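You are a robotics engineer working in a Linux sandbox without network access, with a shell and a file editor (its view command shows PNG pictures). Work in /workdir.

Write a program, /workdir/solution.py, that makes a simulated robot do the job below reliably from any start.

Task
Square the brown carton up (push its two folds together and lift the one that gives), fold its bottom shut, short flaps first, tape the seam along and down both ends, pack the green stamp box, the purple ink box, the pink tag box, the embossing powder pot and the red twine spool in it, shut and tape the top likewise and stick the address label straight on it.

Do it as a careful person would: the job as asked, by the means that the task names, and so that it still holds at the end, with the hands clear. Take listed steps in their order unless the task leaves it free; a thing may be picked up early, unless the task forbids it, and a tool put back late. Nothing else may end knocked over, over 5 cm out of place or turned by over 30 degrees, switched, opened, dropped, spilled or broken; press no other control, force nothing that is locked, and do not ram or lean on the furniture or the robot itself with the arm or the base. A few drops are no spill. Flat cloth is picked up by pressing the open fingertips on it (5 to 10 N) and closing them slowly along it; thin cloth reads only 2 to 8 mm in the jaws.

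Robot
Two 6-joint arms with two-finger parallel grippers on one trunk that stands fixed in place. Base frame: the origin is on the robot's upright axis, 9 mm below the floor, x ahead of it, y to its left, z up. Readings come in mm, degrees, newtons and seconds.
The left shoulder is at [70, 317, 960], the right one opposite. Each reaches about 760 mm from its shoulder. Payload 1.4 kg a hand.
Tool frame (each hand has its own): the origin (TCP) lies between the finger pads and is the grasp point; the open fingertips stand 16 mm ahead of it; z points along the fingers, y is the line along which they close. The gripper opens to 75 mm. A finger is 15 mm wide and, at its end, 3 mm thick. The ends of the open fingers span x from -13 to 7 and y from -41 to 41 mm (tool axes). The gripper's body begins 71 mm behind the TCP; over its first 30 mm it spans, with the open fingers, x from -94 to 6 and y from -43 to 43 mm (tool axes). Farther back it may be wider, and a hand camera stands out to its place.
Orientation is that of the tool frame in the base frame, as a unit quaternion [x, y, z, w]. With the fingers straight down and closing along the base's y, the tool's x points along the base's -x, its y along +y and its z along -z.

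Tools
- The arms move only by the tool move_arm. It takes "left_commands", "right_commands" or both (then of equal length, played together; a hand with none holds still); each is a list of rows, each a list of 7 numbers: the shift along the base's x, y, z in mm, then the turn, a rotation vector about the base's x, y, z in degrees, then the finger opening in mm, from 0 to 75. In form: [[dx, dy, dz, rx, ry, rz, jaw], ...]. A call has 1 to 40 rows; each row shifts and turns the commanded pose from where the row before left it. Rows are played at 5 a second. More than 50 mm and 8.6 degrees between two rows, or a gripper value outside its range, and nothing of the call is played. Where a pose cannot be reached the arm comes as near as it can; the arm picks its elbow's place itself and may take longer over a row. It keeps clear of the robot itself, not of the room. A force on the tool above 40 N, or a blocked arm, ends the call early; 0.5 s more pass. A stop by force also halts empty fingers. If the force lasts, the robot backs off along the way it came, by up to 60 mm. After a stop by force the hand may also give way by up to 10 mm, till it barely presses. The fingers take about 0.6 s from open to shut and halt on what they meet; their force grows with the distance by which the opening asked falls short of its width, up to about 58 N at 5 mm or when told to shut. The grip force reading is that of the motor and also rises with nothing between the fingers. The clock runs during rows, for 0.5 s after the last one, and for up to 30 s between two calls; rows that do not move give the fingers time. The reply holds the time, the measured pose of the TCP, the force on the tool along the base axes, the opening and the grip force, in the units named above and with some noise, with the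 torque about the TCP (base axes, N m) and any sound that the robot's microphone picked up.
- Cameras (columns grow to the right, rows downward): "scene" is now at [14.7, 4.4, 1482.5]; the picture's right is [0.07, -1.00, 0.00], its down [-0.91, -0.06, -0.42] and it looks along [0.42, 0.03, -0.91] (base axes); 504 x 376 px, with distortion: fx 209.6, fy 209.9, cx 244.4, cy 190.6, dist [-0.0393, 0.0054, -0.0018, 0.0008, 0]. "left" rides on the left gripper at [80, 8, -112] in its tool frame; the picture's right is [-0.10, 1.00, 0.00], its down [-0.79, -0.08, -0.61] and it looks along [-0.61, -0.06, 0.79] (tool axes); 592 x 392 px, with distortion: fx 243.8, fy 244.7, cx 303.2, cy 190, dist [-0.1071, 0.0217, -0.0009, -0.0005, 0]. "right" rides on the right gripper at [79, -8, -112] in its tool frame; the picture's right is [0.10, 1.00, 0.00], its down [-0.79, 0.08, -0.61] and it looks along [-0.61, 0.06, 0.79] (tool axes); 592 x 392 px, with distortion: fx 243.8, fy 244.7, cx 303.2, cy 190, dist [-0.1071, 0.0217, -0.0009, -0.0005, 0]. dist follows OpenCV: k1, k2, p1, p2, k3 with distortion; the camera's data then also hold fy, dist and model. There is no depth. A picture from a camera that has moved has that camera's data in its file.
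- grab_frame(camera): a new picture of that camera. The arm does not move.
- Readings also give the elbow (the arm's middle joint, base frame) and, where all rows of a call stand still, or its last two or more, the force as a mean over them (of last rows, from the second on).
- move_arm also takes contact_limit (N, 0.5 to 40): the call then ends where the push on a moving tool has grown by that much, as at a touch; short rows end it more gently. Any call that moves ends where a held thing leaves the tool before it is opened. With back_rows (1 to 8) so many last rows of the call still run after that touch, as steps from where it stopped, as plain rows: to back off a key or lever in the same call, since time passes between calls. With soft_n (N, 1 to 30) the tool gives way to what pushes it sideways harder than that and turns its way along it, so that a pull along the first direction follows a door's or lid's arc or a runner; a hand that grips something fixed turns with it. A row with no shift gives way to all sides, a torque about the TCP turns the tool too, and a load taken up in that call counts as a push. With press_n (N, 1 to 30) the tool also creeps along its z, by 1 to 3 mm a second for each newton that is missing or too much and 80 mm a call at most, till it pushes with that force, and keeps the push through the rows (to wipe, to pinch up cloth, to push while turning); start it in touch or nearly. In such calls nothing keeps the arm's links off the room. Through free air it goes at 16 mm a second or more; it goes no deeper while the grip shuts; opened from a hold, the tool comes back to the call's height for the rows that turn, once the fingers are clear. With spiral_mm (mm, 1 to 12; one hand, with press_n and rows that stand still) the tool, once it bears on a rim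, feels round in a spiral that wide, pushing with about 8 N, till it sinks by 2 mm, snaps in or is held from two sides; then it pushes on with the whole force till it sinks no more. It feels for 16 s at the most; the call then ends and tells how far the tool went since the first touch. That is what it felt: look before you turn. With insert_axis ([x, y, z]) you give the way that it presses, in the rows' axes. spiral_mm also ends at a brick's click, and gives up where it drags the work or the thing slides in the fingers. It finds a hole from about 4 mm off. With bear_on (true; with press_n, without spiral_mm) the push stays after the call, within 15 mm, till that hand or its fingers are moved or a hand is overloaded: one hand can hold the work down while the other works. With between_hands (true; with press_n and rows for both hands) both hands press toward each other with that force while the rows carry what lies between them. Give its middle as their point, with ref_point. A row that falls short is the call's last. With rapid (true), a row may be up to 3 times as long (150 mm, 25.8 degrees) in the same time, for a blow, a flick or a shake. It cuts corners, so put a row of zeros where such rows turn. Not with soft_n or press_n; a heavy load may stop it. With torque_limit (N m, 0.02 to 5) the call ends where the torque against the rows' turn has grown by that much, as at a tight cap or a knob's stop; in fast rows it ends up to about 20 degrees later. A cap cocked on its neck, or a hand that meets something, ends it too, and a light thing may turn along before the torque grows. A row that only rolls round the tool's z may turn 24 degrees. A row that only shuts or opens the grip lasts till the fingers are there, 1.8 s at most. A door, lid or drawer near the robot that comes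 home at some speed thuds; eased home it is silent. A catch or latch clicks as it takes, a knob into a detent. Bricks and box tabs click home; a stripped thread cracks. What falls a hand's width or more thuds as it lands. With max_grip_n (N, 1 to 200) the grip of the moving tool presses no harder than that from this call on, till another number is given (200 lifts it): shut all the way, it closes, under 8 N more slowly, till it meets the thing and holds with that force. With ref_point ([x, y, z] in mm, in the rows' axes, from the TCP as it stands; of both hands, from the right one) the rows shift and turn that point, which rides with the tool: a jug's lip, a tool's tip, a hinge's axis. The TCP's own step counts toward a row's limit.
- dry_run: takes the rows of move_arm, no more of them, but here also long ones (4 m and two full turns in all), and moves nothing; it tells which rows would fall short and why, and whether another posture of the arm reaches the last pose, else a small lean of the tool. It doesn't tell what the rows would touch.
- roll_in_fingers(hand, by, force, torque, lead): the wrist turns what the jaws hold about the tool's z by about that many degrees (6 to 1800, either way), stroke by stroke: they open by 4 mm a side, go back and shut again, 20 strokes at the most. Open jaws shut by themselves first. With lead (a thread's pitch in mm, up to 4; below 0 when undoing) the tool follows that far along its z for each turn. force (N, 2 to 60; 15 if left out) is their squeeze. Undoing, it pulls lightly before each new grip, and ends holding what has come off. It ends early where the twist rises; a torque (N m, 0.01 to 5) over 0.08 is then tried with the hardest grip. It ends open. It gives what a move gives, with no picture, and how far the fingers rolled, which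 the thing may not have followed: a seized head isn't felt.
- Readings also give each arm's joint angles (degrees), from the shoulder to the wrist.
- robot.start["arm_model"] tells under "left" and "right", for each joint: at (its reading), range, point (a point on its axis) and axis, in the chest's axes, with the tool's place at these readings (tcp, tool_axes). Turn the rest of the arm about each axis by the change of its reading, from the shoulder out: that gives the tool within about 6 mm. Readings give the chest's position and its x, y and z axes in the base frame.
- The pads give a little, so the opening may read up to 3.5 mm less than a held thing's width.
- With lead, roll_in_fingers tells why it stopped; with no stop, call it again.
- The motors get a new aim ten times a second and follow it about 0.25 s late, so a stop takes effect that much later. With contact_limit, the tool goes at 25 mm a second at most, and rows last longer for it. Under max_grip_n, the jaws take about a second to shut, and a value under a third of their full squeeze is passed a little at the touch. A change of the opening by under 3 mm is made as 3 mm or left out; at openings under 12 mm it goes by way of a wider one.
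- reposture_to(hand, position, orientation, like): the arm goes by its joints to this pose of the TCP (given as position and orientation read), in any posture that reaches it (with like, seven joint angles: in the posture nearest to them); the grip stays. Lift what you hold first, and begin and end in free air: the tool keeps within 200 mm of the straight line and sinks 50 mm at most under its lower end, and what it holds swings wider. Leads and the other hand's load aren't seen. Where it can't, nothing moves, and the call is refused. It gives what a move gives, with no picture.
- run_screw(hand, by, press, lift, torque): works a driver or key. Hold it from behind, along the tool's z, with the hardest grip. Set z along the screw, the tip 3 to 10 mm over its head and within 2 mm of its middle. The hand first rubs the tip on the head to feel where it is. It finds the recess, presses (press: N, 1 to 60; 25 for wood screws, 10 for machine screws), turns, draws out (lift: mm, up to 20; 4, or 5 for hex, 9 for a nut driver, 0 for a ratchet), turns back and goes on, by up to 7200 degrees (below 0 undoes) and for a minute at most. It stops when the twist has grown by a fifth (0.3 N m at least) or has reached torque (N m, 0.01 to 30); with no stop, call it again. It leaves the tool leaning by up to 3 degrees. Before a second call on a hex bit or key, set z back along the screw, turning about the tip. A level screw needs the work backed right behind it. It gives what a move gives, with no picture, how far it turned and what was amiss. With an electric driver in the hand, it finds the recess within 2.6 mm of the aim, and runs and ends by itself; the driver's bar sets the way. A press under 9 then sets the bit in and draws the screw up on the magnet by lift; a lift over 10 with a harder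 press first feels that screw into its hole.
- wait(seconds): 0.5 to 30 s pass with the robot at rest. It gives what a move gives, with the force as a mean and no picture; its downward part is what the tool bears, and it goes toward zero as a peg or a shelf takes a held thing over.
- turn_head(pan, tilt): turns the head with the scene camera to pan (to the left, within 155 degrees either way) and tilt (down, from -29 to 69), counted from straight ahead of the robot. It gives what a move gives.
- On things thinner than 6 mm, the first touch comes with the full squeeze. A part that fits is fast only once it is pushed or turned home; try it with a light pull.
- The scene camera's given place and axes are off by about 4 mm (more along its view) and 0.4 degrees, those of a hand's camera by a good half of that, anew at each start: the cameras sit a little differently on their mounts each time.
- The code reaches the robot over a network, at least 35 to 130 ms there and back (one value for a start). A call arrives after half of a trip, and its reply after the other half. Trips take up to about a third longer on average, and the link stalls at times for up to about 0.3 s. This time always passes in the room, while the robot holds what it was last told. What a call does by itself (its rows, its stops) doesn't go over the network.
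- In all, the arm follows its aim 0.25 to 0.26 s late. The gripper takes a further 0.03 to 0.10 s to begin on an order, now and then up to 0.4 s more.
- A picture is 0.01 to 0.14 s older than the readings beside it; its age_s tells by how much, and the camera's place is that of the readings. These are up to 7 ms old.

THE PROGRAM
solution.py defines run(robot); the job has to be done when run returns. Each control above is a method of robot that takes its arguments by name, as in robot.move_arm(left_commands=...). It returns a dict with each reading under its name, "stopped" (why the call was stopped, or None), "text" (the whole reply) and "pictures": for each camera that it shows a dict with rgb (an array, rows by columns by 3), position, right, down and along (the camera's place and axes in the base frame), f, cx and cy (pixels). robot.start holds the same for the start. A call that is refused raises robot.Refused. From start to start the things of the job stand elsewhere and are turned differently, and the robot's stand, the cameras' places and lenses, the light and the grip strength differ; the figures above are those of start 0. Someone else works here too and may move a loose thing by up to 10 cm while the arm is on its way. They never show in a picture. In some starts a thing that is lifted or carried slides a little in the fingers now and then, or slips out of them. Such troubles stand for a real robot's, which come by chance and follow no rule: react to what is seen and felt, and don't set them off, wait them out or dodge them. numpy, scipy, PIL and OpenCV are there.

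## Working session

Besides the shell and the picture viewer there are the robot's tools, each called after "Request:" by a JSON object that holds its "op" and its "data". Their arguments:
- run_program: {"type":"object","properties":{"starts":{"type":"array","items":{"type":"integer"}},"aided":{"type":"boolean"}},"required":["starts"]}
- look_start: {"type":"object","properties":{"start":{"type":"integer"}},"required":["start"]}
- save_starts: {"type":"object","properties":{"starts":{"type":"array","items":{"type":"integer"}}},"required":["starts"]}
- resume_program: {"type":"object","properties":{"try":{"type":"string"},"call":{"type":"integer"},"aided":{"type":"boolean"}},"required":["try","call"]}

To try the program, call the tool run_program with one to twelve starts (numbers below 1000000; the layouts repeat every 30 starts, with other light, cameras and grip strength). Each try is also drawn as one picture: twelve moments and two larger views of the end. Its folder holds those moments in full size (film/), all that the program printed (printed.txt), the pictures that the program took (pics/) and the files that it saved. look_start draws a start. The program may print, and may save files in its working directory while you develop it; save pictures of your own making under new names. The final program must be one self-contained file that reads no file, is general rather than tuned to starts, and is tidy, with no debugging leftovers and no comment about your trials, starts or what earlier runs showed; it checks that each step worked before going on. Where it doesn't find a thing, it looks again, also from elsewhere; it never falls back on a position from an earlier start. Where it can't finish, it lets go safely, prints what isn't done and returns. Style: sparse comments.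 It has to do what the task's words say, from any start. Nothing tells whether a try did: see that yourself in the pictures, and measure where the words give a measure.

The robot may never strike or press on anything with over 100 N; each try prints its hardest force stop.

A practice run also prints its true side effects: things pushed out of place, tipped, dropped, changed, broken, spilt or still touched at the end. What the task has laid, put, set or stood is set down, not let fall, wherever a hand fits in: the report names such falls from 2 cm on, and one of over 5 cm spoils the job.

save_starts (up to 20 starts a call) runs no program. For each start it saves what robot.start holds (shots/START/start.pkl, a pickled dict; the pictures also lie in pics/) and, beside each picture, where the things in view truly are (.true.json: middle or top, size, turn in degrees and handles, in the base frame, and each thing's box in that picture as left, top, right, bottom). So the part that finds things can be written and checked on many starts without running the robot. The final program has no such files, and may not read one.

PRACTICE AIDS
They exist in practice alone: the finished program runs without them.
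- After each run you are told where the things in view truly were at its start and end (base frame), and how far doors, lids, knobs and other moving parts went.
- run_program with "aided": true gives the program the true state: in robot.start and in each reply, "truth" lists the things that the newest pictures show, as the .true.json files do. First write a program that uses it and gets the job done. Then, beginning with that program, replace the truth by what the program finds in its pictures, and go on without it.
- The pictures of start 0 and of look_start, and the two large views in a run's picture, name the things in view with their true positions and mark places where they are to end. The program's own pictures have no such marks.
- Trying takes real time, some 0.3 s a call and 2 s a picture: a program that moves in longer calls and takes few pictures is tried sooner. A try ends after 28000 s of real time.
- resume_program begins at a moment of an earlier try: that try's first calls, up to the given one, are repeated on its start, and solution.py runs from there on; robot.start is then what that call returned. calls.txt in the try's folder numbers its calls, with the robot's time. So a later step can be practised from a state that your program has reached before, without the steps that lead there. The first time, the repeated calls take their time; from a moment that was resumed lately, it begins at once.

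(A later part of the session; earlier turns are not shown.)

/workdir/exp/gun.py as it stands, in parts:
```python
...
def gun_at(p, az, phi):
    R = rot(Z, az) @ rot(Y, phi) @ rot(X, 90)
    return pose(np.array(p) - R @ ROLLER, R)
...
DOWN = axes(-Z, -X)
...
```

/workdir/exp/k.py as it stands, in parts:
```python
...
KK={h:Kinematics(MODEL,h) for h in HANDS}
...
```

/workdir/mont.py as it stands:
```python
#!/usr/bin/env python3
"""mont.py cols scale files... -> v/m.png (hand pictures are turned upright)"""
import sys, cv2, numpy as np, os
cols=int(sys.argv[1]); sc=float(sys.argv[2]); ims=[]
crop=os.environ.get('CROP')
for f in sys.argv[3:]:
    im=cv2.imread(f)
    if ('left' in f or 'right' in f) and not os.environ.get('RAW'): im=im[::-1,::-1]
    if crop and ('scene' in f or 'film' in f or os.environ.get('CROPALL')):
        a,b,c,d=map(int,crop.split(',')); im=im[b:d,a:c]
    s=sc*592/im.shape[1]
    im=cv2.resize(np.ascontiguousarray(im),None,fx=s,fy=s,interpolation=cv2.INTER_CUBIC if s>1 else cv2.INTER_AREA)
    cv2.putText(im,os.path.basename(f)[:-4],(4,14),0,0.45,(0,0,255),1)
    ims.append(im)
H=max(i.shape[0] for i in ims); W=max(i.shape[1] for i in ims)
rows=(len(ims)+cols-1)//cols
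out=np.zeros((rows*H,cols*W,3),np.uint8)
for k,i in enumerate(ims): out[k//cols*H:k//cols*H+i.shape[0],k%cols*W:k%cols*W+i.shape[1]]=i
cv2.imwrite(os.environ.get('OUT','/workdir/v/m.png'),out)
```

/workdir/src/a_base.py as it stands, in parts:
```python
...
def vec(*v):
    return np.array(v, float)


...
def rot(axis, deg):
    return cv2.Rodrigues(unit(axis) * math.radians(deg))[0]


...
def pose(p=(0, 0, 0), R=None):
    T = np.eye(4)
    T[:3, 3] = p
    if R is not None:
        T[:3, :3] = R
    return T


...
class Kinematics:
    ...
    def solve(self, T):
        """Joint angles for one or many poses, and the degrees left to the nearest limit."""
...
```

```bash
cd /workdir && cat exp/lib0.py exp/gun.py exp/steps.py exp/e25.py mk.sh last.sh fake.py
```

```text
import pickle, base64
np.set_printoptions(precision=1, suppress=True, linewidth=220)
def log(*a):
    s = " ".join(" ".join(str(x).split()) if isinstance(x, np.ndarray) else str(x) for x in a).replace('[ ', '[').replace('. ', ' ').replace('.]', ']')
    with open("log.txt", "a") as f: f.write(s + "\n")

def tool_pose(r, h):
    return pose(r[h + "_position"], Rotation.from_quat(r[h + "_orientation"]).as_matrix())
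KP = vec(80, 80, 80, 10, 10, 10)
class Bot:
    KEEP = ('raw', 'cmd', 'jaw', 'n', 'truth', 'load', 'qc', 'mem', 'bias', 'r')
    def __init__(self, robot, start):
        self.cal = CALS[str(start)]
        self.robot = robot
        self.r = robot.start
        self.kin = {h: Kinematics(MODEL, h) for h in HANDS}
        self.states = {}
        if RESUME:
            self.__dict__.update(pickle.loads(base64.b64decode(RESUME)))
            return
        self.raw = {h: tool_pose(self.r, h) for h in HANDS}
        self.cmd = {h: self.at(h) for h in HANDS}
        self.qc = {h: self.q(h) for h in HANDS}
        self.jaw = {h: 75 for h in HANDS}
        self.load = {h: None for h in HANDS}
        self.bias = {h: np.zeros(6) for h in HANDS}
        self.truth = {}; self.mem = {}
        self.n = 0
        self.note(self.r)
    def call(self, name, **kw):
        self.save()
        r = getattr(self.robot, name)(**kw); self.n += 1; self.note(r)
        if 'left_position' in r: self.r = {k: v for k, v in r.items() if k != 'pictures'}
        extra = [k for k in r if k not in KNOWN and not k.endswith(KNOWN_END)]
        if extra: log('   EXTRA', {k: r[k] for k in extra})
        return r
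    def save(self):
        pass
    def keep(self):
        with open('states.pkl', 'ab') as f: pickle.dump({k: getattr(self, k) for k in self.KEEP}, f)
    def note(self, r):
        for t in r.get('truth', []): self.truth[t['name']] = dict(t, n=self.n)
    def q(self, h):
        return np.array(self.r[h + '_joint angles'])[Kinematics.USED]
    def at(self, h):
        q = self.q(h); K = self.kin[h]
        return K.fk(q + self.err(h, q)) @ inv(K.fk(q)) @ tool_pose(self.r, h)
    def err(self, h, q):
        c = np.array(self.cal[h])
        return c[0] + c[1] * np.radians(q - vec(15, 20, 90, 50, 90, 10))
    def wait(self, s):
        r = self.call('wait', seconds=s); log(self.n, 'wait', [(r[h + '_ft_force'], r[h + '_wrist_torque']) for h in HANDS]); self.keep()
    def look(self, cam):
        r = self.call('grab_frame', camera=cam)
        log(self.n, 'look', cam)
        p = r['pictures'][cam]
        C = pose(p['position'], Rotation.from_matrix(np.column_stack([p['right'], p['down'], p['along']])).as_matrix())
        if cam != 'scene':
            m = self.cal[cam][3]
            C = self.at(cam) @ inv(tool_pose(self.r, cam)) @ C @ pose(m[:3], from_rotvec(m[3:]))
        pickle.dump(dict(p, C=C, hands={h: self.at(h) for h in HANDS}, truth=r.get('truth')), open('p%03d_%s.pkl' % (self.n, cam), 'wb'))
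        cv2.imwrite('p%03d_%s.png' % (self.n, cam), p['rgb'][..., ::-1])
        self.keep()
        return p
    def give(self, h, q, point, force):
        T, J = self.kin[h].jacobian(q)
        arm = T[:3, :3] @ point
        tau = (np.degrees(J[:3]).T @ force + J[3:].T @ np.cross(arm, force)) / 1000
        return np.degrees(tau / KP)
    def felt(self, h):
        q = self.q(h); d = self.qc[h] - q; pt = vec(0, 0, 16)
        if self.load[h]: d = d - self.give(h, q, self.load[h][0], self.load[h][1] * Z); pt = self.mem.get('tip', pt)
        A = np.array([self.give(h, q, pt, e) for e in np.eye(3)]).T
        return np.linalg.lstsq(A, d, rcond=None)[0]
    def play(self, paths, jaws=None, quiet=False, **kw):
        """path items: T or (T, point in tool, force the tool exerts)"""
        n = max(len(p) for p in paths.values())
        for h, j in (jaws or {}).items(): self.jaw[h] = j
        raws = {h: [] for h in paths}
        for h, p in paths.items():
            q = self.qc[h]; K = self.kin[h]
            for T in p:
                push = None
                if isinstance(T, tuple): T, push = T[0], T[1:]
                q, m = K.solve(T); q = q - self.err(h, q); e, a = 1 - m, 0
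                qq = q + self.bias[h]
                if self.load[h]: qq = qq + self.give(h, q, self.load[h][0], self.load[h][1] * Z)
                if push: qq = qq + self.give(h, q, *push)
                raws[h].append((T, K.fk(np.clip(qq, K.low + .3, K.high - .3)), qq))
                if e > 1 or a > 0.5:
                    log('UNREACHABLE', h, T[:3, 3], q, e, a); print('UNREACHABLE', h, T[:3, 3], q, e, a); return None
        for i in range(0, n, 40):
            args = {}
            for h, p in raws.items():
                p = list(p) + [p[-1]] * (n - len(p))
                rows = []
                for G, T, qq in p[i:i + 40]:
                    A = self.raw[h]
                    d, w = T[:3, 3] - A[:3, 3], to_rotvec(T[:3, :3] @ A[:3, :3].T)
                    s = min(1, 49 / (np.linalg.norm(d) + 1e-9), 8.5 / (np.linalg.norm(w) + 1e-9))
                    rows.append([float(x) for x in list(s * d) + list(s * w) + [self.jaw[h]]])
                    self.cmd[h] = G; self.raw[h] = blend(A, T, s); self.qc[h] = qq
                args[h + '_commands'] = rows
            r = self.call('move_arm', **args, **kw)
            for h in paths:
                M = self.at(h); T = self.cmd[h]
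                if not quiet or r['stopped']: log(self.n, 't%.0f' % r['time_s'], h[0], M[:3, 3].round(), 'err', M[:3, 3] - T[:3, 3], to_rotvec(M[:3, :3] @ T[:3, :3].T), 'F', np.array(r[h + '_ft_force']).round(), 'push', self.felt(h), 'w', r[h + '_width'], r['stopped'] or '')
            if r['stopped']:
                for h in paths: self.cmd[h] = self.at(h); self.raw[h] = tool_pose(r, h); self.qc[h] = self.q(h)
                self.keep()
                break
            self.keep()
        return r
    def line(self, A, B, speed=40, turn=7, n=1):
        d = B[:3, 3] - A[:3, 3]; w = to_rotvec(B[:3, :3] @ A[:3, :3].T)
        n = int(max(n, np.ceil(np.linalg.norm(d) / speed), np.ceil(np.linalg.norm(w) / turn)))
        return [blend(A, B, (i + 1) / n) for i in range(n)]
    def go(self, h, *Ts, jaw=None, speed=40, turn=7, push=None, **kw):
        p = []; A = self.cmd[h]
        for T in Ts:
            p += self.line(A, T, speed, turn); A = T
        if push: p = [(T,) + push for T in p]
        return self.play({h: p}, None if jaw is None else {h: jaw}, **kw)
    def swing(self, h, T, jaw=None, seed=None):
        K = self.kin[h]
        q0 = K.solve(self.cmd[h])[0]; q1, m = K.solve(T); e, a = 1 - m, 0
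        if e > 1 or a > .5: print('SWING unreachable', T[:3, 3], q1, e, a); return None
        n = 2
        while True:
            p = [K.fk(q0 + (q1 - q0) * i / n) for i in range(n + 1)]
            if all(len(self.line(A, B)) == 1 for A, B in zip(p, p[1:])): break
            n += 1
        return self.play({h: p[1:]}, None if jaw is None else {h: jaw})
    def both(self, L, R, speed=40, turn=7, jaws=None, **kw):
        n = max(len(self.line(self.cmd['left'], L, speed, turn)), len(self.line(self.cmd['right'], R, speed, turn)))
        return self.play({'left': self.line(self.cmd['left'], L, speed, turn, n), 'right': self.line(self.cmd['right'], R, speed, turn, n)}, jaws, **kw)
    def grip(self, h, jaw, **kw):
        return self.play({h: [self.cmd[h]] * 2}, {h: jaw}, **kw)
    def tell(self, *words):
        for n, t in self.truth.items():
            if any(w in n for w in words) and t['n'] == self.n:
                log('     ', n.replace('brown carton', 'C'), {k: v for k, v in t.items() if k not in ('name', 'box', 'moves', 'shut_open', 'n')})
    def angles(self):
        log('      ', ' '.join('%s=%d' % (''.join(w[0] for w in n.split()[2:]).upper()[:2], t['now']) for n, t in sorted(self.truth.items()) if 'now' in t and t['n'] == self.n),
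            *[(t['centre'], t['yaw'], t['tilt']) for n, t in self.truth.items() if n == 'brown carton' and t['n'] == self.n])
KNOWN = {'stopped', 'text', 'time_s', 'chest position', 'chest axes', 'head pan, tilt', 'truth', 'pictures', 'taken'}
KNOWN_END = ('_position', '_orientation', '_ft_force', '_wrist_torque', '_width', '_grasp_force', '_joint angles', '_elbow', "tool's z of", 'mean force')
ROLLER = vec(234.5, -32.5, 0)
def gun_at(p, az, phi):
    R = rot(Z, az) @ rot(Y, phi) @ rot(X, 90)
    return pose(np.array(p) - R @ ROLLER, R)
TIP = vec(0, 0, 16)
DOWN = axes(-Z, -X)
def tip_at(p, R):
    return pose(np.array(p, float) - R @ TIP, R)
def see(b, cam='scene'):
    b.look(cam); b.angles()
def carton(b):
    t = b.truth['brown carton']
    return pose(t['centre'], rot(Z, t['yaw']))
def soft(b, h, T, point=TIP):
    return b.kin[h].nearest(T, point)
def hold_pose(side, P, out=0, off=(0, 0, 0), beta=35, cam=1):
    """In a frame with x ahead, y along the carton's length to the left."""
    n = -side * Y; m = rot(Y, P) @ X; s, c = math.sin(math.radians(beta)), math.cos(math.radians(beta))
    return tip_at(vec(*off) - n * (112 + out), axes(c * n + s * m, cam * (c * m - s * n)))
SIDE = {'left': 1, 'right': -1}
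def carry(b, frames, holds, force):
    force = np.broadcast_to(force, len(frames))
    return b.play({h: [(F @ holds[h], TIP, -SIDE[h] * f * F[:3, 1]) for F, f in zip(frames, force)] for h in HANDS})
def which(robot):
    p = robot.start['pictures']['scene']
    k = '%.1f_%.1f' % (p['f'], p['cx'])
    return next(int(n) for n in ('0', '9', '11') if CALS[n] == CALS[k])
def tipof(b, h): return apply(b.at(h), TIP)
def upright(b, h, p, lean=0):
    d = unit((np.array(p) - b.kin[h].base) * (1, 1, 0))
    return soft(b, h, tip_at(p, rot(X, -SIDE[h] * lean) @ DOWN))
def drag(b, goal, zt):
    C = carton(b) @ pose((75, 0, 0)); C[2, 3] = zt; goal = goal.copy(); goal[2, 3] = zt
    pts = {'left': vec(-100, 0, 10), 'right': vec(100, 0, 11)}
    def at(F, up=0): return [upright(b, h, apply(F, pts[h]) + up * Z, 15) for h in HANDS]
    b.both(*at(C, 70), jaws={'left': 0, 'right': 0}, quiet=True); b.both(*at(C), speed=15, quiet=True)
    Fs = [C] * 2 + b.line(C, goal, 8, 3)
    b.play({h: [(at(F)[i], TIP, -6 * Z) for F in Fs] for i, h in enumerate(HANDS)})
    b.both(*at(goal, 70), speed=20, quiet=True); see(b)
def settle(b, goals, pushes={}, n=3):
    for i in range(n):
        for h, T in goals.items():
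            if h in pushes: continue
            K = b.kin[h]; e = K.solve(T)[0] - K.solve(b.at(h))[0]
            b.bias[h] = b.bias[h] + e
        b.play({h: [(T,) + pushes[h] if h in pushes else T] for h, T in goals.items()}, quiet=True)
def level(h, az=66, dip=12, roll=0):
    s = SIDE[h]
    return rot(Z, -s * az) @ axes(rot(Y, dip) @ X, -s * Y) @ rot(Z, -s * roll)
def roll_over(b, A, grip, edge, back, force=5, jaw=0, rolls=(0, 0), down=0, stops=(20, 50, 70, 90)):
    """A: frame on the table under the middle, x ahead. grip (x, z); edge x of the far edge."""
    def at(p, out, roll): return [soft(b, h, A @ tip_at(vec(p[0], SIDE[h] * (110 + out), p[2]), level(h, roll=roll))) for h in HANDS]
    def P(a): return vec(edge - back * min(1, a / 50), 0, 0) + rot(Y, a) @ vec(grip[0] - edge, 0, grip[1])
    def R(a): return np.interp(a, (0, 90), rolls)
    def sq(af, dn=0): b.play({h: [(at(P(a), 0, R(a))[i], TIP, -SIDE[h] * f * A[:3, 1] - dn * Z * f / force) for a, f in af] for i, h in enumerate(HANDS)})
    b.both(*at(P(0) + 30 * Z, 40, R(0)), jaws={'left': jaw, 'right': jaw}, quiet=True); b.both(*at(P(0), 15, R(0)), speed=20, quiet=True)
    b.both(*at(P(0), 0, R(0)), speed=5, quiet=True)
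    sq([(0, f) for f in np.linspace(0, force, 4)]); see(b); a0 = 0
    for a in stops:
        sq([(x, force) for x in np.linspace(a0, a, 2 + (a - a0) // 4)], down); see(b); a0 = a
    sq([(90, f) for f in np.linspace(force, 0, 4)], down)
    b.both(*at(P(90), 40, R(90)), speed=10, quiet=True); see(b)
def slide(b, A, B, z, force=5):
    def at(F, out, up=0):
        yaw = math.degrees(math.atan2(F[1, 0], F[0, 0]))
        return [soft(b, h, tip_at(apply(F, (0, SIDE[h] * (110 + out), z + up)), level(h, np.clip(66 - SIDE[h] * yaw, 55, 78)))) for h in HANDS]
    def sq(Ff): b.play({h: [(at(F, 0)[i], TIP, -SIDE[h] * f * F[:3, 1]) for F, f in Ff] for i, h in enumerate(HANDS)})
    b.both(*at(A, 50, 100), jaws={'left': 0, 'right': 0}, quiet=True); b.both(*at(A, 15), speed=20, quiet=True); b.both(*at(A, 0), speed=5, quiet=True)
    sq([(A, f) for f in np.linspace(0, force, 4)] + [(F, force) for F in b.line(shifted(A, 3 * Z), shifted(B, 3 * Z), 10, 3)] + [(B, f) for f in np.linspace(force, 0, 4)])
    b.both(*at(B, 40), speed=10, quiet=True); b.both(*at(B, 60, 130), quiet=True); see(b)
def run(robot):
    b = Bot(robot, 9)
    t = b.truth['red tape gun']; G = pose(t['handles'][0], rot(Z, t['yaw'])); b.mem['G0'] = G
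    def H(psi, pitch, up=0):
        p = rot(Y, psi) @ vec(-250, 0, 25)
        return soft(b, 'right', G @ pose((-3 + 1.6 * psi, 0, p[2] - 29 + up), rot(Y, pitch - 90) @ DOWN), vec(0, 0, 0))
    b.go('right', H(0, 85, 80), jaw=60, quiet=True); b.go('right', H(0, 85), speed=15); b.grip('right', 0, max_grip_n=10); b.look('right')
    for a in (30, 60, 90):
        b.play({'right': [(H(t, 85 - t * .9, t / 12), vec(0, 0, 0), (1.5 + t / 60) * Z) for t in np.linspace(a - 30, a, 9)]}); b.look('scene'); b.tell('gun')
    for f in (7, 5, 3.5):
        b.play({'right': [(b.cmd['right'], vec(0, 0, 0), 3 * Z)] * 2}, max_grip_n=f); b.look('scene'); b.tell('gun')
    b.play({'right': [(b.cmd['right'], vec(0, 0, 0), 3 * Z)] * 2}, max_grip_n=200); b.look('right'); b.tell('gun')
#!/bin/bash
# mk.sh exp.py [run call]
cd /workdir
python3 - "$@" <<'PY'
import sys,pickle,base64
res=None
if len(sys.argv)>2:
    f=open(f'runs/{sys.argv[2]}/states.pkl','rb')
    try:
        while True:
            s=pickle.load(f)
            if s['n']==int(sys.argv[3]): res=base64.b64encode(pickle.dumps(s)).decode()
    except EOFError: pass
    assert res
src=''.join(open(f).read() for f in ('src/a_base.py','exp/cals.py','exp/lib0.py'))+'RESUME=%r\n'%res+''.join(open(f).read() for f in sys.argv[1].split(','))
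compile(src,'s','exec'); open('solution.py','w').write(src)
PY
#!/bin/bash
# last.sh cols scale [tail n]
cd /workdir; R=$(ls -d runs/* | tail -1); echo $R; grep -v "look" $R/log.txt | cut -c1-190
[ -n "$1" ] && ./mont.py $1 $2 $(ls $R/p*.png | tail -n ${3:-100}); true
"""Runs solution.py against an ideal robot, to catch errors and unreachable poses."""
import pickle, json, sys, os, numpy as np, shutil
from scipy.spatial.transform import Rotation
ns={}; exec(open('/workdir/solution.py').read(),ns)
n=sys.argv[1]
class R:
    class Refused(Exception): pass
    def __init__(s):
        s.start=pickle.load(open(f'/workdir/shots/{n}/start.pkl','rb'))
        s.start['truth']=[t for c in ('scene','left','right') for t in json.load(open(f'/workdir/shots/{n}/pics/000_{c}.true.json'))['things']]
        s.r=dict(s.start); s.r.pop('arm_model'); s.K={h:ns['Kinematics'](s.start,h) for h in ('left','right')}
        if ns.get('RESUME'):
            st=pickle.loads(ns['base64'].b64decode(ns['RESUME'])); s.r.update(st['r']); s.T=dict(st['raw'])
        else: s.T={h:ns['tool_pose'](s.r,h) for h in s.K}
    def move_arm(s,**kw):
        for h in s.K:
            q=np.array(s.r[h+'_joint angles'])[[0,1,3,4,5,6]]
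            for r in kw.get(h+'_commands',[]):
                s.T[h]=ns['pose'](s.T[h][:3,3]+r[:3],ns['from_rotvec'](r[3:6])@s.T[h][:3,:3]); q=s.K[h].solve(s.T[h])[0]; s.r[h+'_width']=r[6]
            s.r[h+'_joint angles']=list(np.insert(q,2,0)); s.r[h+'_position']=list(s.T[h][:3,3]); s.r[h+'_orientation']=list(Rotation.from_matrix(s.T[h][:3,:3]).as_quat())
        return dict(s.r)
    def __getattr__(s,k): return lambda **kw: dict(s.r)
shutil.rmtree('/tmp/fake',ignore_errors=True); os.makedirs('/tmp/fake'); os.chdir('/tmp/fake')
ns['run'](R())
```

View /workdir/start0/pics/000_scene.png

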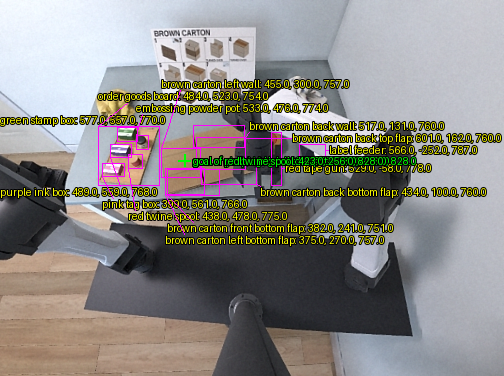

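```bash
cd /workdir && ls v runs runs/032_start9 runs/032_start9/film && cat exp/k.py && python3 -c "
import json
for t in json.load(open('shots/9/pics/000_scene.true.json'))['things']: print(t)
"
```

```text
runs:
003_start0
004_start0
005_start0
005_start11
005_start9
006_start9
007_start9
008_start9
009_start9
010_start9
011_start9
012_start9
013_start9
014_start9
015_start9
016_start9
017_start9
018_start9
019_start9
020_start9
021_start9
022_start9
023_start9
024_start0
024_start11
024_start9
025_start9
026_start9
027_start9
028_start9
029_start9
030_start9
031_start9
032_start9

runs/032_start9:
calls.txt
film
film.png
log.txt
p145_right.pkl
p145_right.png
p147_scene.pkl
p147_scene.png
p149_scene.pkl
p149_scene.png
p151_scene.pkl
p151_scene.png
p153_scene.pkl
p153_scene.png
p155_scene.pkl
p155_scene.png
p157_scene.pkl
p157_scene.png
p159_right.pkl
p159_right.png
pics
printed.txt
solution.py
states.pkl

runs/032_start9/film:
00_164s.png
01_175s.png
02_185s.png
03_189s.png
04_199s.png
05_201s.png
06_201s.png
07_204s.png
08_205s.png
09_206s.png
10_207s.png
11_208s.png

v:
a.png
b.png
m.png
exec(open('/workdir/src/a_base.py').read()); exec(open('/workdir/exp/cals.py').read()); exec(open('/workdir/exp/gun.py').read())
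import itertools
np.set_printoptions(precision=1,suppress=True,linewidth=200)
KK={h:Kinematics(MODEL,h) for h in HANDS}
HANDPTS=np.array([[0,0,8,9],[-6,0,-10,16],[-14,0,-35,27],[-22,0,-62,36],[-15,15,-86,30],[-15,-15,-86,30],[-45,15,-86,30],[-45,-15,-86,30],[-72,15,-86,28],[-72,-15,-86,28],[-44,0,-125,33],[-44,0,-166,38],[20,0,-112,9],[45,0,-112,9],[85,0,-120,24]],float)
def body(h,T):
    K=KK[h]; q,m=K.solve(T); T2,p,d=K.chain(q)
    W=apply(T2,K.centre); S=[]
    for a,b,r,n in((p[1],p[2],42,6),(p[2],p[3],40,6),(p[3],W,38,3)):
        S+=[np.r_[a+(b-a)*s,r] for s in np.linspace(0,1,n)]
    S.append(np.r_[W+d[4]*55*np.sign((p[4]-W)@d[4]),35])
    return np.vstack([S,np.c_[apply(T2,HANDPTS[:,:3]),HANDPTS[:,3]]]),m,q
GUNPTS=np.array([[x,0,0,18] for x in(-45,-15,15,45)]+[[129+30*math.cos(a),26+30*math.sin(a),0,32] for a in np.arange(6)*1.047]+[[190,-15,0,30],[222,-15,0,29]],float)
FIXED=np.array([[0,0,z,30] for z in range(900,1500,50)]+[[130,y,870,22] for y in range(-400,401,40)],float)
def gap(A,B): return (np.linalg.norm(A[:,None,:3]-B[None,:,:3],axis=-1)-A[:,None,3]-B[None,:,3]).min()
{'name': 'brown carton', 'centre': [471.0, 29.0, 742.0], 'size': [210.0, 101.0, 4.0], 'yaw': -91.0, 'tilt': 0, 'foot_top_z': [741.0, 744.0]}
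{'name': 'green stamp box', 'centre': [448.0, 426.0, 762.0], 'size': [66.0, 46.0, 30.0], 'yaw': -21.0, 'tilt': 0, 'foot_top_z': [747.0, 777.0], 'box': [93, 187, 117, 209]}
{'name': 'brown carton inside', 'top': [426.0, 30.0, 819.0], 'size': [198.0, 138.0], 'yaw': -91.0}
{'name': 'purple ink box', 'centre': [417.0, 344.0, 760.0], 'size': [70.0, 38.0, 26.0], 'yaw': -21.0, 'tilt': 0, 'foot_top_z': [747.0, 773.0], 'box': [117, 191, 137, 213]}
{'name': 'pink tag box', 'centre': [385.0, 259.0, 758.0], 'size': [62.0, 42.0, 22.0], 'yaw': -21.0, 'tilt': 0, 'foot_top_z': [747.0, 769.0], 'box': [141, 197, 160, 217]}
{'name': 'embossing powder pot', 'centre': [510.0, 358.0, 766.0], 'size': [41.0, 41.0, 38.0], 'yaw': -21.0, 'tilt': 0, 'foot_top_z': [747.0, 785.0], 'box': [117, 173, 132, 187]}
{'name': 'red twine spool', 'centre': [476.0, 269.0, 767.0], 'size': [40.0, 40.0, 40.0], 'yaw': -21.0, 'tilt': 0, 'foot_top_z': [747.0, 787.0], 'box': [140, 176, 155, 191]}
{'name': 'address label', 'centre': [432.0, -468.0, 816.0], 'size': [76.0, 114.0, 0.0], 'yaw': -102.0, 'tilt': 0, 'foot_top_z': [815.0, 817.0], 'box': [333, 145, 359, 170]}
{'name': 'red tape gun', 'centre': [393.0, -287.0, 770.0], 'size': [307.0, 125.0, 58.0], 'yaw': -11.0, 'tilt': 0, 'foot_top_z': [741.0, 799.0], 'handles': [[298.0, -286.0, 770.0]], 'box': [281, 143, 313, 221]}
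{'name': 'label feeder', 'centre': [458.0, -474.0, 778.0], 'size': [120.0, 118.0, 75.0], 'yaw': -102.0, 'tilt': 0, 'foot_top_z': [741.0, 816.0], 'box': [321, 140, 362, 174]}
{'name': 'brown carton right bottom flap', 'centre': [382.0, -150.0, 745.0], 'handles': [[353.0, -125.0, 744.0]], 'moves': 'turns', 'axis': [0.02, 1.0, -0.03], 'pivot': [420.0, -150.0, 745.0], 'now': -0.0, 'shut_open': [90.0, 0.0]}
{'name': 'brown carton back bottom flap', 'centre': [379.0, -119.0, 752.0], 'handles': [[348.0, -153.0, 752.0]], 'moves': 'turns', 'axis': [-0.02, -1.0, 0.0], 'pivot': [417.0, -120.0, 752.0], 'now': 0.0, 'shut_open': [90.0, 0.0], 'box': [227, 180, 285, 206]}
{'name': 'order goods board', 'centre': [449.0, 327.0, 746.0], 'size': [170.0, 280.0, 10.0], 'yaw': -21.0, 'tilt': 0, 'foot_top_z': [741.0, 751.0], 'box': [89, 169, 177, 224]}
{'name': 'brown carton back wall', 'centre': [468.0, -121.0, 752.0], 'moves': 'turns', 'axis': [-1.0, 0.02, 0.0], 'pivot': [465.0, -226.0, 750.0], 'now': 178.0, 'shut_open': [90.0, 0.0], 'box': [222, 158, 281, 188]}
{'name': 'brown carton back top flap', 'centre': [556.0, -123.0, 752.0], 'handles': [[586.0, -124.0, 752.0]], 'moves': 'turns', 'axis': [0.02, 1.0, 0.0], 'pivot': [518.0, -122.0, 752.0], 'now': 0.0, 'shut_open': [90.0, 0.0], 'box': [221, 144, 274, 165]}
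```

```bash
cd /workdir && cat runs/032_start9/log.txt | cut -c1-250 && ./mont.py 2 1 runs/032_start9/film/04_199s.png runs/032_start9/film/06_201s.png runs/032_start9/p145_right.png runs/032_start9/p149_scene.png; python3 -c "
import cv2; print(cv2.imread('runs/032_start9/film/04_199s.png').shape)"
```

```text
143 t193 r [297 -285 767] err [2.1 0 1 ] [0.1 -0.2 0.1] F [0 -1 2] push [0.1 -0 -1 ] w 59.5 
144 t196 r [296 -287 766] err [1 -1.8 -0.2] [-0.7 0.2 -0.3] F [-0 -1 0] push [0 0.5 0.2] w 22.0 
145 look right
146 t199 r [337 -296 882] err [-5.3 -1.6 -7.8] [-0.2 2.7 0 ] F [3 1 -5] push [-1.1 0.3 6.5] w 22.0 
147 look scene
      red tape gun {'centre': [428.0, -286.0, 844.0], 'size': [307.0, 125.0, 58.0], 'yaw': -10.0, 'tilt': 31, 'foot_top_z': [740.0, 947.0], 'handles': [[346.0, -289.0, 892.0]]}
148 t201 r [376 -303 954] err [-12.9 0.3 -21.1] [-0.5 5.5 0.7] F [4 0 -1] push [-0.4 -0.1 6.2] w 22.0 
149 look scene
      red tape gun {'centre': [471.0, -293.0, 926.0], 'size': [307.0, 125.0, 58.0], 'yaw': -9.0, 'tilt': 16, 'foot_top_z': [856.0, 996.0], 'handles': [[379.0, -295.0, 951.0]]}
   EXTRA {'heard': 'thud', 'stopped in row 6 (right hand)': 'the held thing left the tool; the commanded pose is now the measured one'}
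150 t204 r [427 -309 1022] err [-9.2 3.6 23.3] [2.6 5.3 0.1] F [-1 1 0] push [74.3 -10.7 -4 ] w 0.0 stopped in row 6 (right hand): the held thing left the tool; the commanded pose is now the measured one
151 look scene
      red tape gun {'centre': [368.0, -308.0, 770.0], 'size': [307.0, 125.0, 58.0], 'yaw': -5.0, 'tilt': 0, 'foot_top_z': [741.0, 799.0], 'handles': [[274.0, -318.0, 770.0]]}
152 t205 r [434 -308 1047] err [6.5 1 25.3] [0.4 -5.3 -0.5] F [1 0 -5] push [-1.2 0.7 0.1] w 0.0 
153 look scene
      red tape gun {'centre': [368.0, -308.0, 770.0], 'size': [307.0, 125.0, 58.0], 'yaw': -5.0, 'tilt': 0, 'foot_top_z': [741.0, 799.0], 'handles': [[274.0, -318.0, 770.0]]}
154 t206 r [434 -308 1047] err [6.5 1.3 25.1] [0.4 -5.3 -0.5] F [1 -0 -1] push [-0.8 0.7 0.1] w 0.0 
155 look scene
      red tape gun {'centre': [368.0, -308.0, 770.0], 'size': [307.0, 125.0, 58.0], 'yaw': -5.0, 'tilt': 0, 'foot_top_z': [741.0, 799.0], 'handles': [[274.0, -318.0, 770.0]]}
156 t207 r [434 -308 1047] err [6.5 1.3 25.1] [0.4 -5.3 -0.5] F [1 -0 -1] push [-0.8 0.7 0.1] w 0.0 
157 look scene
      red tape gun {'centre': [368.0, -308.0, 770.0], 'size': [307.0, 125.0, 58.0], 'yaw': -5.0, 'tilt': 0, 'foot_top_z': [741.0, 799.0], 'handles': [[274.0, -318.0, 770.0]]}
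158 t208 r [434 -308 1047] err [6.5 1.3 25.1] [0.4 -5.3 -0.5] F [0 0 -1] push [-0.8 0.7 0.1] w 0.0 
159 look right
      red tape gun {'centre': [368.0, -308.0, 770.0], 'size': [307.0, 125.0, 58.0], 'yaw': -5.0, 'tilt': 0, 'foot_top_z': [741.0, 799.0], 'handles': [[274.0, -318.0, 770.0]]}
(400, 640, 3)
```

View /workdir/v/m.png

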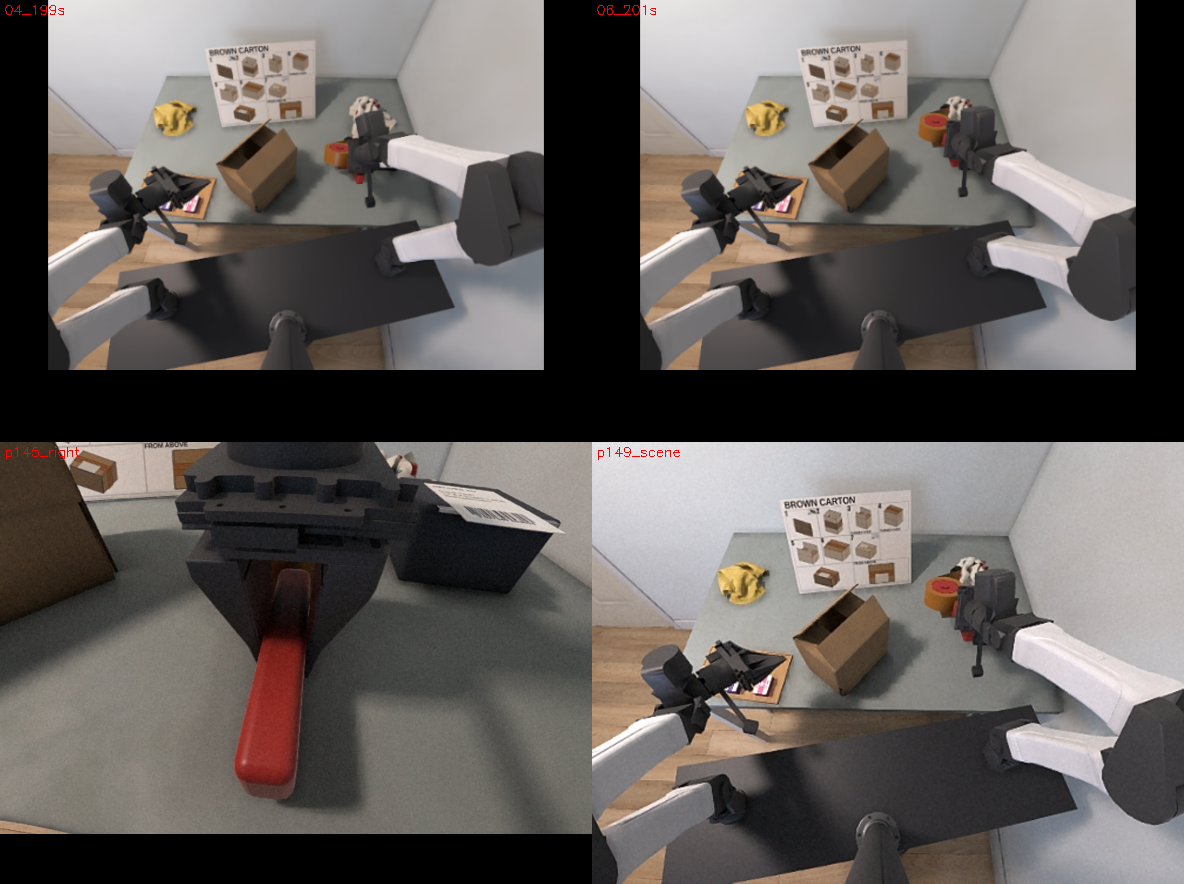

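```bash
cd /workdir && for r in 003_start0 004_start0 005_start9 006_start9 007_start9 008_start9; do echo $r; ls runs/$r | tr '\n' ' '; echo; ls runs/$r/pics | tr '\n' ' '| cut -c1-400; echo; done; for i in 3 4 5 6 7; do echo == e$i; cat exp/e$i.py | head -50; done
```

```text
003_start0
calls.txt film film.png pics printed.txt solution.py 
000_left.json 000_left.png 000_right.json 000_right.png 000_scene.json 000_scene.png 002_right.json 002_right.png 004_right.json 004_right.png 006_right.json 006_right.png 009_right.json 009_right.png 011_right.json 011_right.png 013_scene.json 013_scene.png 015_left.json 015_left.png 017_left.json 017_left.png 020_left.json 020_left.png 022_left.json 022_left.png 024_left.json 024_left.png 

004_start0
calls.txt film film.png log.txt pics printed.txt solution.py 
000_left.json 000_left.png 000_right.json 000_right.png 000_scene.json 000_scene.png 003_right.json 003_right.png 006_right.json 006_right.png 008_right.json 008_right.png 010_right.json 010_right.png 012_right.json 012_right.png 016_right.json 016_right.png 018_right.json 018_right.png 022_left.json 022_left.png 024_left.json 024_left.png 026_left.json 026_left.png 028_left.json 028_left.png 031_

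005_start9
cal.pkl calls.txt film film.png log.txt pics printed.txt solution.py 
000_left.json 000_left.png 000_right.json 000_right.png 000_scene.json 000_scene.png 002_scene.json 002_scene.png 004_scene.json 004_scene.png 006_scene.json 006_scene.png 008_left.json 008_left.png 011_left.json 011_left.png 013_left.json 013_left.png 016_left.json 016_left.png 018_left.json 018_left.png 021_left.json 021_left.png 023_left.json 023_left.png 026_left.json 026_left.png 028_left.jso

006_start9
calls.txt film film.png log.txt p002_right.pkl p004_right.pkl p006_right.pkl p008_right.pkl p010_scene.pkl p012_left.pkl p014_left.pkl pics printed.txt solution.py 
000_left.json 000_left.png 000_right.json 000_right.png 000_scene.json 000_scene.png 002_right.json 002_right.png 004_right.json 004_right.png 007_right.json 007_right.png 009_right.json 009_right.png 013_scene.json 013_scene.png 015_left.json 015_left.png 018_left.json 018_left.png 

007_start9
calls.txt film film.png log.txt p005_right.pkl p005_right.png p008_left.pkl p008_left.png p009_scene.pkl p009_scene.png p011_left.pkl p011_left.png p013_left.pkl p013_left.png p015_left.pkl p015_left.png p017_left.pkl p017_left.png p019_left.pkl p019_left.png p021_left.pkl p021_left.png p023_left.pkl p023_left.png p025_left.pkl p025_left.png p026_scene.pkl p026_scene.png pics printed.txt solution.py states.pkl 
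000_left.json 000_left.png 000_right.json 000_right.png 000_scene.json 000_scene.png 006_right.json 006_right.png 010_left.json 010_left.png 011_scene.json 011_scene.png 013_left.json 013_left.png 015_left.json 015_left.png 017_left.json 017_left.png 020_left.json 020_left.png 022_left.json 022_left.png 024_left.json 024_left.png 026_left.json 026_left.png 029_left.json 029_left.png 030_scene.json

008_start9
calls.txt film film.png log.txt p029_left.pkl p029_left.png p030_left.pkl p030_left.png p031_left.pkl p031_left.png p032_left.pkl p032_left.png p033_left.pkl p033_left.png p034_left.pkl p034_left.png p035_scene.pkl p035_scene.png p036_left.pkl p036_left.png p037_left.pkl p037_left.png p038_left.pkl p038_left.png p039_scene.pkl p039_scene.png pics printed.txt solution.py states.pkl 
031_scene.json 031_scene.png 034_left.json 034_left.png 035_left.json 035_left.png 036_left.json 036_left.png 037_left.json 037_left.png 038_left.json 038_left.png 039_left.json 039_left.png 040_scene.json 040_scene.png 041_left.json 041_left.png 042_left.json 042_left.png 043_left.json 043_left.png 044_scene.json 044_scene.png 

== e3
def run(robot):
    b = Bot(robot, 9)
    g = b.truth['red tape gun']
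    G0 = pose(g['handles'][0], rot(Z, g['yaw']))
    lam = 20
    H = pose((10, 0, -2), rot(Y, -lam) @ axes(-Z, -X))
    b.both(pose((300, 300, 1000), axes(-Z, -X)), shifted(G0 @ H, 120 * Z), jaws={'right': 70, 'left': 75})
    b.look('right')
    b.go('right', G0 @ H, speed=15); b.look('right')
    b.grip('right', 0); b.look('right'); b.tell('gun')
    b.go('right', shifted(G0 @ H, 150 * Z), speed=20); b.look('right'); b.tell('gun')
    b.r = robot.wait(seconds=1); log(b.r['right_ft_force'], b.r['right_wrist_torque'])
    G = pose((330, -120, 850), rot(Z, 70))
    b.go('right', shifted(G, 60 * Z) @ H, G @ H, speed=25); b.look('scene'); b.tell('gun')
    head = apply(G, (232, -30, 25))
    for az, el, dist in [(-20, 88, 190), (-60, 88, 190), (-20, 60, 190), (-100, 50, 190)]:
        d = rot(Z, az) @ rot(Y, el) @ X
        R = rot(Z, az) @ rot(Y, el - 70) @ axes(-Z, -X)
        cam = head - dist * d
        if b.go('left', pose(cam - R @ vec(80, 8, -112), R)): b.look('left'); b.tell('gun')
== e4
ROLLER = vec(234.5, -32.5, 0)
def gun_at(p, az, phi):
    R = rot(Z, az) @ rot(Y, phi) @ rot(X, 90)
    return pose(np.array(p) - R @ ROLLER, R)
def run(robot):
    b = Bot(robot, 9)
    g = b.truth['red tape gun']
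    G0 = pose(g['handles'][0], rot(Z, g['yaw']))
    H = pose((30, 0, -4), rot(Y, -35) @ axes(-Z, -X))
    b.both(pose((300, 300, 1000), axes(-Z, -X)), shifted(G0 @ H, 120 * Z - 6 * Y), jaws={'right': 70, 'left': 75})
    b.go('right', shifted(G0 @ H, -6 * Y), speed=15)
    b.grip('right', 0)
    b.load['right'] = (apply(inv(H), (105, 10, 0)), 3.2)
    b.go('right', shifted(G0 @ H, 150 * Z + 50 * X), speed=20); b.look('right'); b.tell('gun')
    tip = apply(inv(H), ROLLER)
    az = 30; d = rot(Z, az) @ X
    p0 = vec(560, 0, 752 + 12)
    def gun(s, up, phi, f=0, speed=10):
        b.go('right', gun_at(p0 - s * d + up * Z, az, phi) @ H, speed=speed, turn=3, push=(tip, -f * Z))
        log('      roller', apply(b.at('right'), tip) - p0)
    b.swing('right', gun_at(p0 + 80 * Z, az, 60) @ H)
    b.go('left', pose((490, 110, 790), rot(Z, -60) @ rot(Y, -10) @ axes(-Z, -X)))
    gun(0, 15, 60); b.look('left'); b.look('scene'); b.tell('gun', 'tape')
    gun(0, 0, 60, 6); b.look('left'); b.tell('tape'); b.angles()
    for s in (30, 60, 90):
        gun(s, 0, 60, 6); b.look('left'); b.tell('tape'); b.angles()
    gun(120, 20, 60); b.look('left'); b.tell('tape'); b.angles()
    gun(120, 50, 60); b.look('left'); b.tell('tape'); b.angles()
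    gun(100, 70, 60); b.look('left'); b.tell('tape'); b.angles()
    gun(80, 100, 60); b.look('left'); b.look('scene'); b.tell('tape'); b.angles()
== e5
def run(robot):
    b = Bot(robot, 9)
    H = pose((24, 0, -4), rot(Y, -35) @ axes(-Z, -X))
    tip = apply(inv(H), ROLLER)
    az = -1; d = rot(Z, az) @ X
    p0 = vec(475, 62, 752 + 4)
    def gun(s, up, phi, f=0, speed=8):
        b.go('right', gun_at(p0 - s * d + up * Z, az, phi) @ H, speed=speed, turn=4, push=(tip, -f * Z))
        log('      roller', apply(b.at('right'), tip) - p0)
    b.go('left', pose((450, 130, 880), rot(Z, -80) @ rot(Y, 8) @ axes(-Z, -X)), jaw=0)
    b.go('left', pose((450, 190, 890), rot(Z, -80) @ rot(Y, 10) @ axes(-Z, -X)), jaw=75)
    gun(0, 15, 45, speed=25); b.look('left'); b.tell('gun', 'tape')
    gun(0, 0, 45, 12); b.look('left'); b.tell('tape'); b.angles()
    for s in (30, 70):
        gun(s, 0, 45, 12); b.look('left'); b.tell('tape'); b.angles()
    gun(90, 20, 45); b.look('left'); b.tell('tape'); b.angles()
    gun(90, 60, 45); b.look('left'); b.look('scene'); b.tell('tape'); b.angles()
    gun(0, 15, 90, speed=25)
    gun(0, 0, 90, 14); b.look('left'); b.tell('tape'); b.angles()
    gun(70, 0, 90, 14); b.look('left'); b.tell('tape'); b.angles()
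    gun(90, 60, 90); b.look('left'); b.look('scene'); b.tell('tape'); b.angles()
== e6
def run(robot):
    b = Bot(robot, 9)
    zt = 741 - 3
    b.both(tip_at((460, -20, 850), rot(Y, -15) @ DOWN), pose((330, -330, 950), DOWN))
    b.go('left', tip_at((460, -20, 752), rot(Y, -15) @ DOWN), speed=15); see(b)
    b.go('left', tip_at((460, -20, 751), rot(Y, -15) @ DOWN), push=(TIP, -6 * Z)); see(b, 'left')
    b.go('left', tip_at((510, -5, 751), rot(Y, -15) @ DOWN), speed=8, push=(TIP, -6 * Z)); see(b, 'left')
    b.go('left', tip_at((510, -5, 800), rot(Y, -15) @ DOWN), tip_at((480, 150, 850), rot(Y, -15) @ DOWN)); see(b, 'left'); see(b)
    C = carton(b); C[2, 3] = zt
    def L(u, z, lean): return tip_at(apply(C, (u, 0, z)), rot(X, -lean) @ rot(Y, -10) @ DOWN)
    def R(u, z, lean): return tip_at(apply(C, (u, 0, z)), rot(X, lean) @ rot(Y, -10) @ DOWN)
    b.both(L(-122, 60, 20), R(275, 90, 30), jaws={'left': 0, 'right': 0})
    b.both(L(-122, 0, 20), R(275, 0, 30), speed=12); see(b, 'left'); see(b, 'right')
    b.both(L(-100, 0, 20), R(245, 0, 30), speed=5); see(b, 'left'); see(b, 'right')
    b.mem['C'] = C
    for a0, a1 in [(0, 15), (15, 40), (40, 65), (65, 90)]:
        A = np.linspace(a0, a1, 7)[1:]
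        b.play({'left': [L(-100, 0, 20 + a / 6) for a in A], 'right': [R(105 + 140 * math.cos(math.radians(a)) + a / 15, 138 * math.sin(math.radians(a)), 30 + a / 10) for a in A]})
        see(b, 'left'); see(b, 'right')
    see(b)
    b.both(L(-125, 10, 35), R(150, 140, 39), speed=8); see(b)
    b.wait(3); see(b)
== e7
def run(robot):
    b = Bot(robot, 9)
    C = carton(b); C[2, 3] = 738
    def L(u, z, lean): return tip_at(apply(C, (u, 0, z)), rot(X, -lean) @ rot(Y, -10) @ DOWN)
    def R(u, z, lean): return tip_at(apply(C, (u, 0, z)), rot(X, lean) @ rot(Y, -10) @ DOWN)
    l, r = L(-97, 0, 25), R(262, 25, 30)
    d = unit(apply(r, TIP) - apply(l, TIP)); f0 = 3
    for f1 in (10, 15, 20, 24, 28, 32, 35):
        b.play({'left': [(l, TIP, f * d - 2 * Z) for f in np.linspace(f0, f1, 4)], 'right': [(r, TIP, -f * d) for f in np.linspace(f0, f1, 4)]}); f0 = f1
        see(b, 'left')
        if b.truth['brown carton left wall']['now'] > 20: break
    see(b); see(b, 'right')
```

```bash
cd /workdir && ./mont.py 3 0.9 runs/006_start9/pics/015_left.png runs/006_start9/pics/018_left.png runs/007_start9/p011_left.png runs/007_start9/p019_left.png runs/008_start9/p030_left.png runs/008_start9/p036_left.png
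```

```text
(no output)
```

View /workdir/v/m.png

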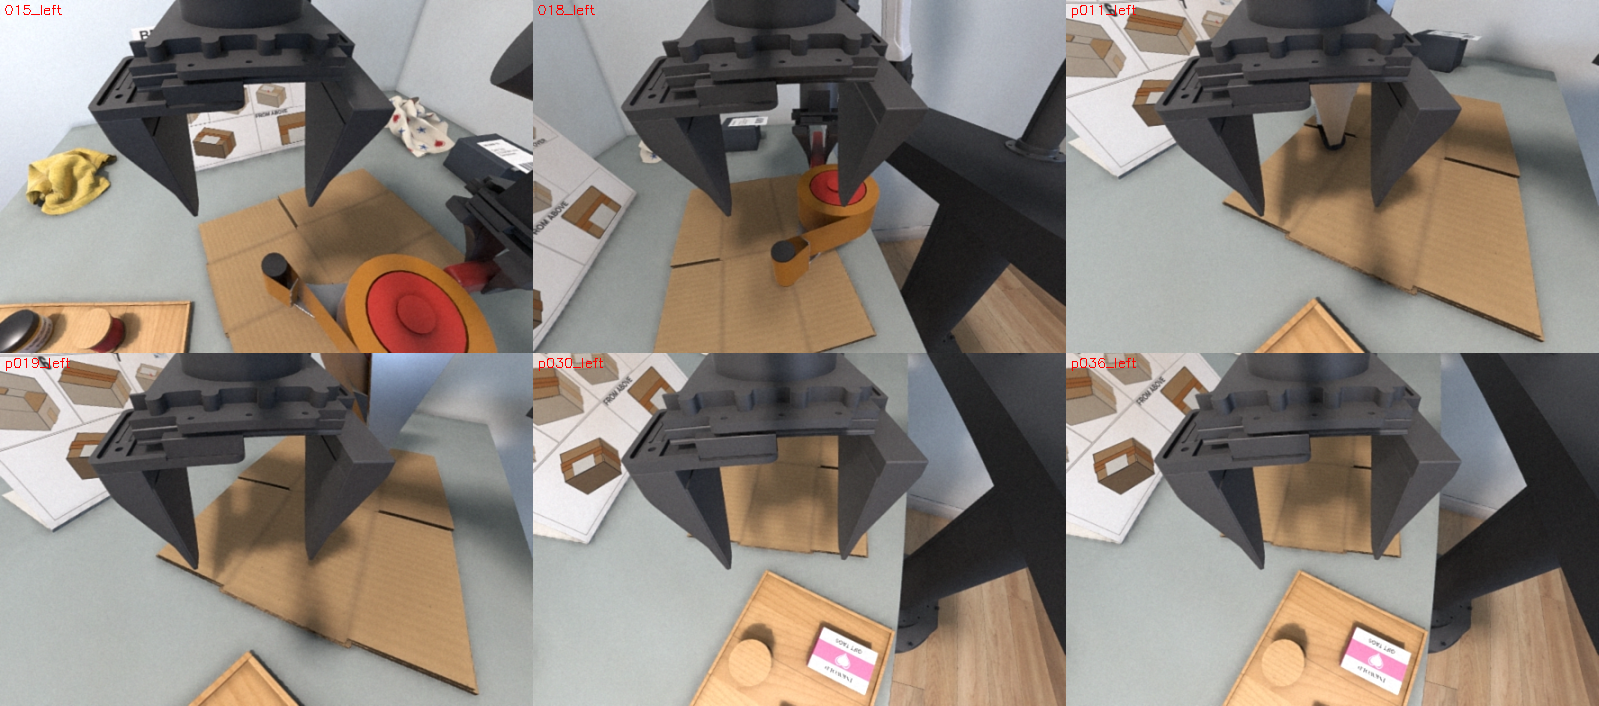

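```bash
cd /workdir && cat > /tmp/s1.py <<'E'
exec(open('/workdir/exp/k.py').read())
for c,zr in (((439,10),918),((439,10),846)):
  print('rim',zr)
  for az in (131,110,90,70,50,30,0,-49):
    d=rot(Z,az)@X
    for lam in (0,20,35,50):
        H=pose((30,0,-4),rot(Y,-lam)@DOWN); s=''
        for u,dz in ((120,-35),(100,12),(0,12),(-100,12),(-120,-35)):
            ph=np.arange(-30,150,3); T=np.array([gun_at(vec(*c,zr+dz)+u*d,az,p)@H for p in ph])
            m=KK['right'].solve(T)[1]; ok=ph[m>3]
            s+=' %4d..%3d'%(ok.min(),ok.max()) if len(ok) else '     -    '
        print(az,lam,s)
E
OMP_NUM_THREADS=1 python3 /tmp/s1.py
```

```text
rim 918
131 0      -         -         -         -         -    
131 20      -         -         -         -         -    
131 35      -         -         -         -         -    
131 50      -         -         -         -         -    
110 0      -         -         -         -         -    
110 20      -         -         -         -         -    
110 35      -         -         -         -         -    
110 50      -         -         -         -         -    
90 0      -         -         -         -         -    
90 20      -         -         -         -         -    
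90 35      -         -         -         -         -    
90 50      -         -         -         -         -    
70 0      -         -         -         -         -    
70 20      -         -         -         -         -    
70 35      -         -         -         -         -    
70 50      -         -         -         -         -    
50 0      -         -         -         -         -    
50 20      -         -         -         -         -    
50 35     9.. 33   12.. 24     -         -         -    
50 50     0.. 48    0.. 45    9.. 45     -         -    
30 0      -         -         -         -         -    
30 20     0.. 51    0.. 51   15.. 54   27.. 42   12.. 60
30 35     3.. 57    0.. 57    3.. 63    9.. 66    9.. 75
30 50     3.. 60    0.. 57    3.. 66   12.. 69   18.. 78
0 0    -3.. 24  -12.. 24    3.. 24    9.. 24     -    
0 20     6.. 45    0.. 42    6.. 36   18.. 27     -    
0 35     9.. 60    3.. 57    6.. 39   15.. 24     -    
0 50     9.. 72    3.. 66    3.. 30    9.. 15     -    
-49 0     9.. 24   -9.. 24  -18.. 24  -30.. 24  -30.. 24
-49 20     3.. 21   -3.. 21   -9.. 18  -15.. 15  -12.. 15
-49 35     0.. 15   -3.. 15   -6..  9   -6..  3   -3..  3
-49 50     0..  6   -3..  6     -         -         -    
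rim 846
131 0      -         -         -         -         -    
131 20      -         -         -         -         -    
131 35      -         -         -         -         -    
131 50      -         -         -         -         -    
110 0      -         -         -         -         -    
110 20      -         -         -         -         -    
110 35      -         -         -         -         -    
110 50      -         -         -         -         -    
90 0      -         -         -         -         -    
90 20      -         -         -         -         -    
90 35      -         -         -         -         -    
90 50      -         -         -         -         -    
70 0      -         -         -         -         -    
70 20      -         -         -         -         -    
70 35      -         -         -         -         -    
70 50      -         -         -         -         -    
50 0      -         -         -         -         -    
50 20      -         -         -         -         -    
50 35     9.. 42    9.. 36     -         -         -    
50 50     3.. 54    3.. 51    9.. 57   18.. 54    6.. 66
30 0      -         -         -         -      -24.. -6
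30 20     3.. 57    3.. 57   15.. 66    3.. 69    0.. 81
30 35     6.. 63    6.. 63    9.. 72   12.. 81    9.. 87
30 50     9.. 63    9.. 63   12.. 75   24.. 81   30.. 90
0 0    18.. 24    9.. 24     -         -         -    
0 20    15.. 45   12.. 42   18.. 36     -         -    
0 35    15.. 60   12.. 57   15.. 39     -         -    
0 50    15.. 78   12.. 78   15.. 30     -         -    
-49 0      -       18.. 24    9.. 24  -15.. 24   -9.. 24
-49 20    15.. 21    9.. 21    0.. 18   -9.. 15   -6.. 15
-49 35     9.. 15    3.. 15    0..  9   -3..  3   -3..  3
-49 50     3..  6    0..  6     -         -         -    
```

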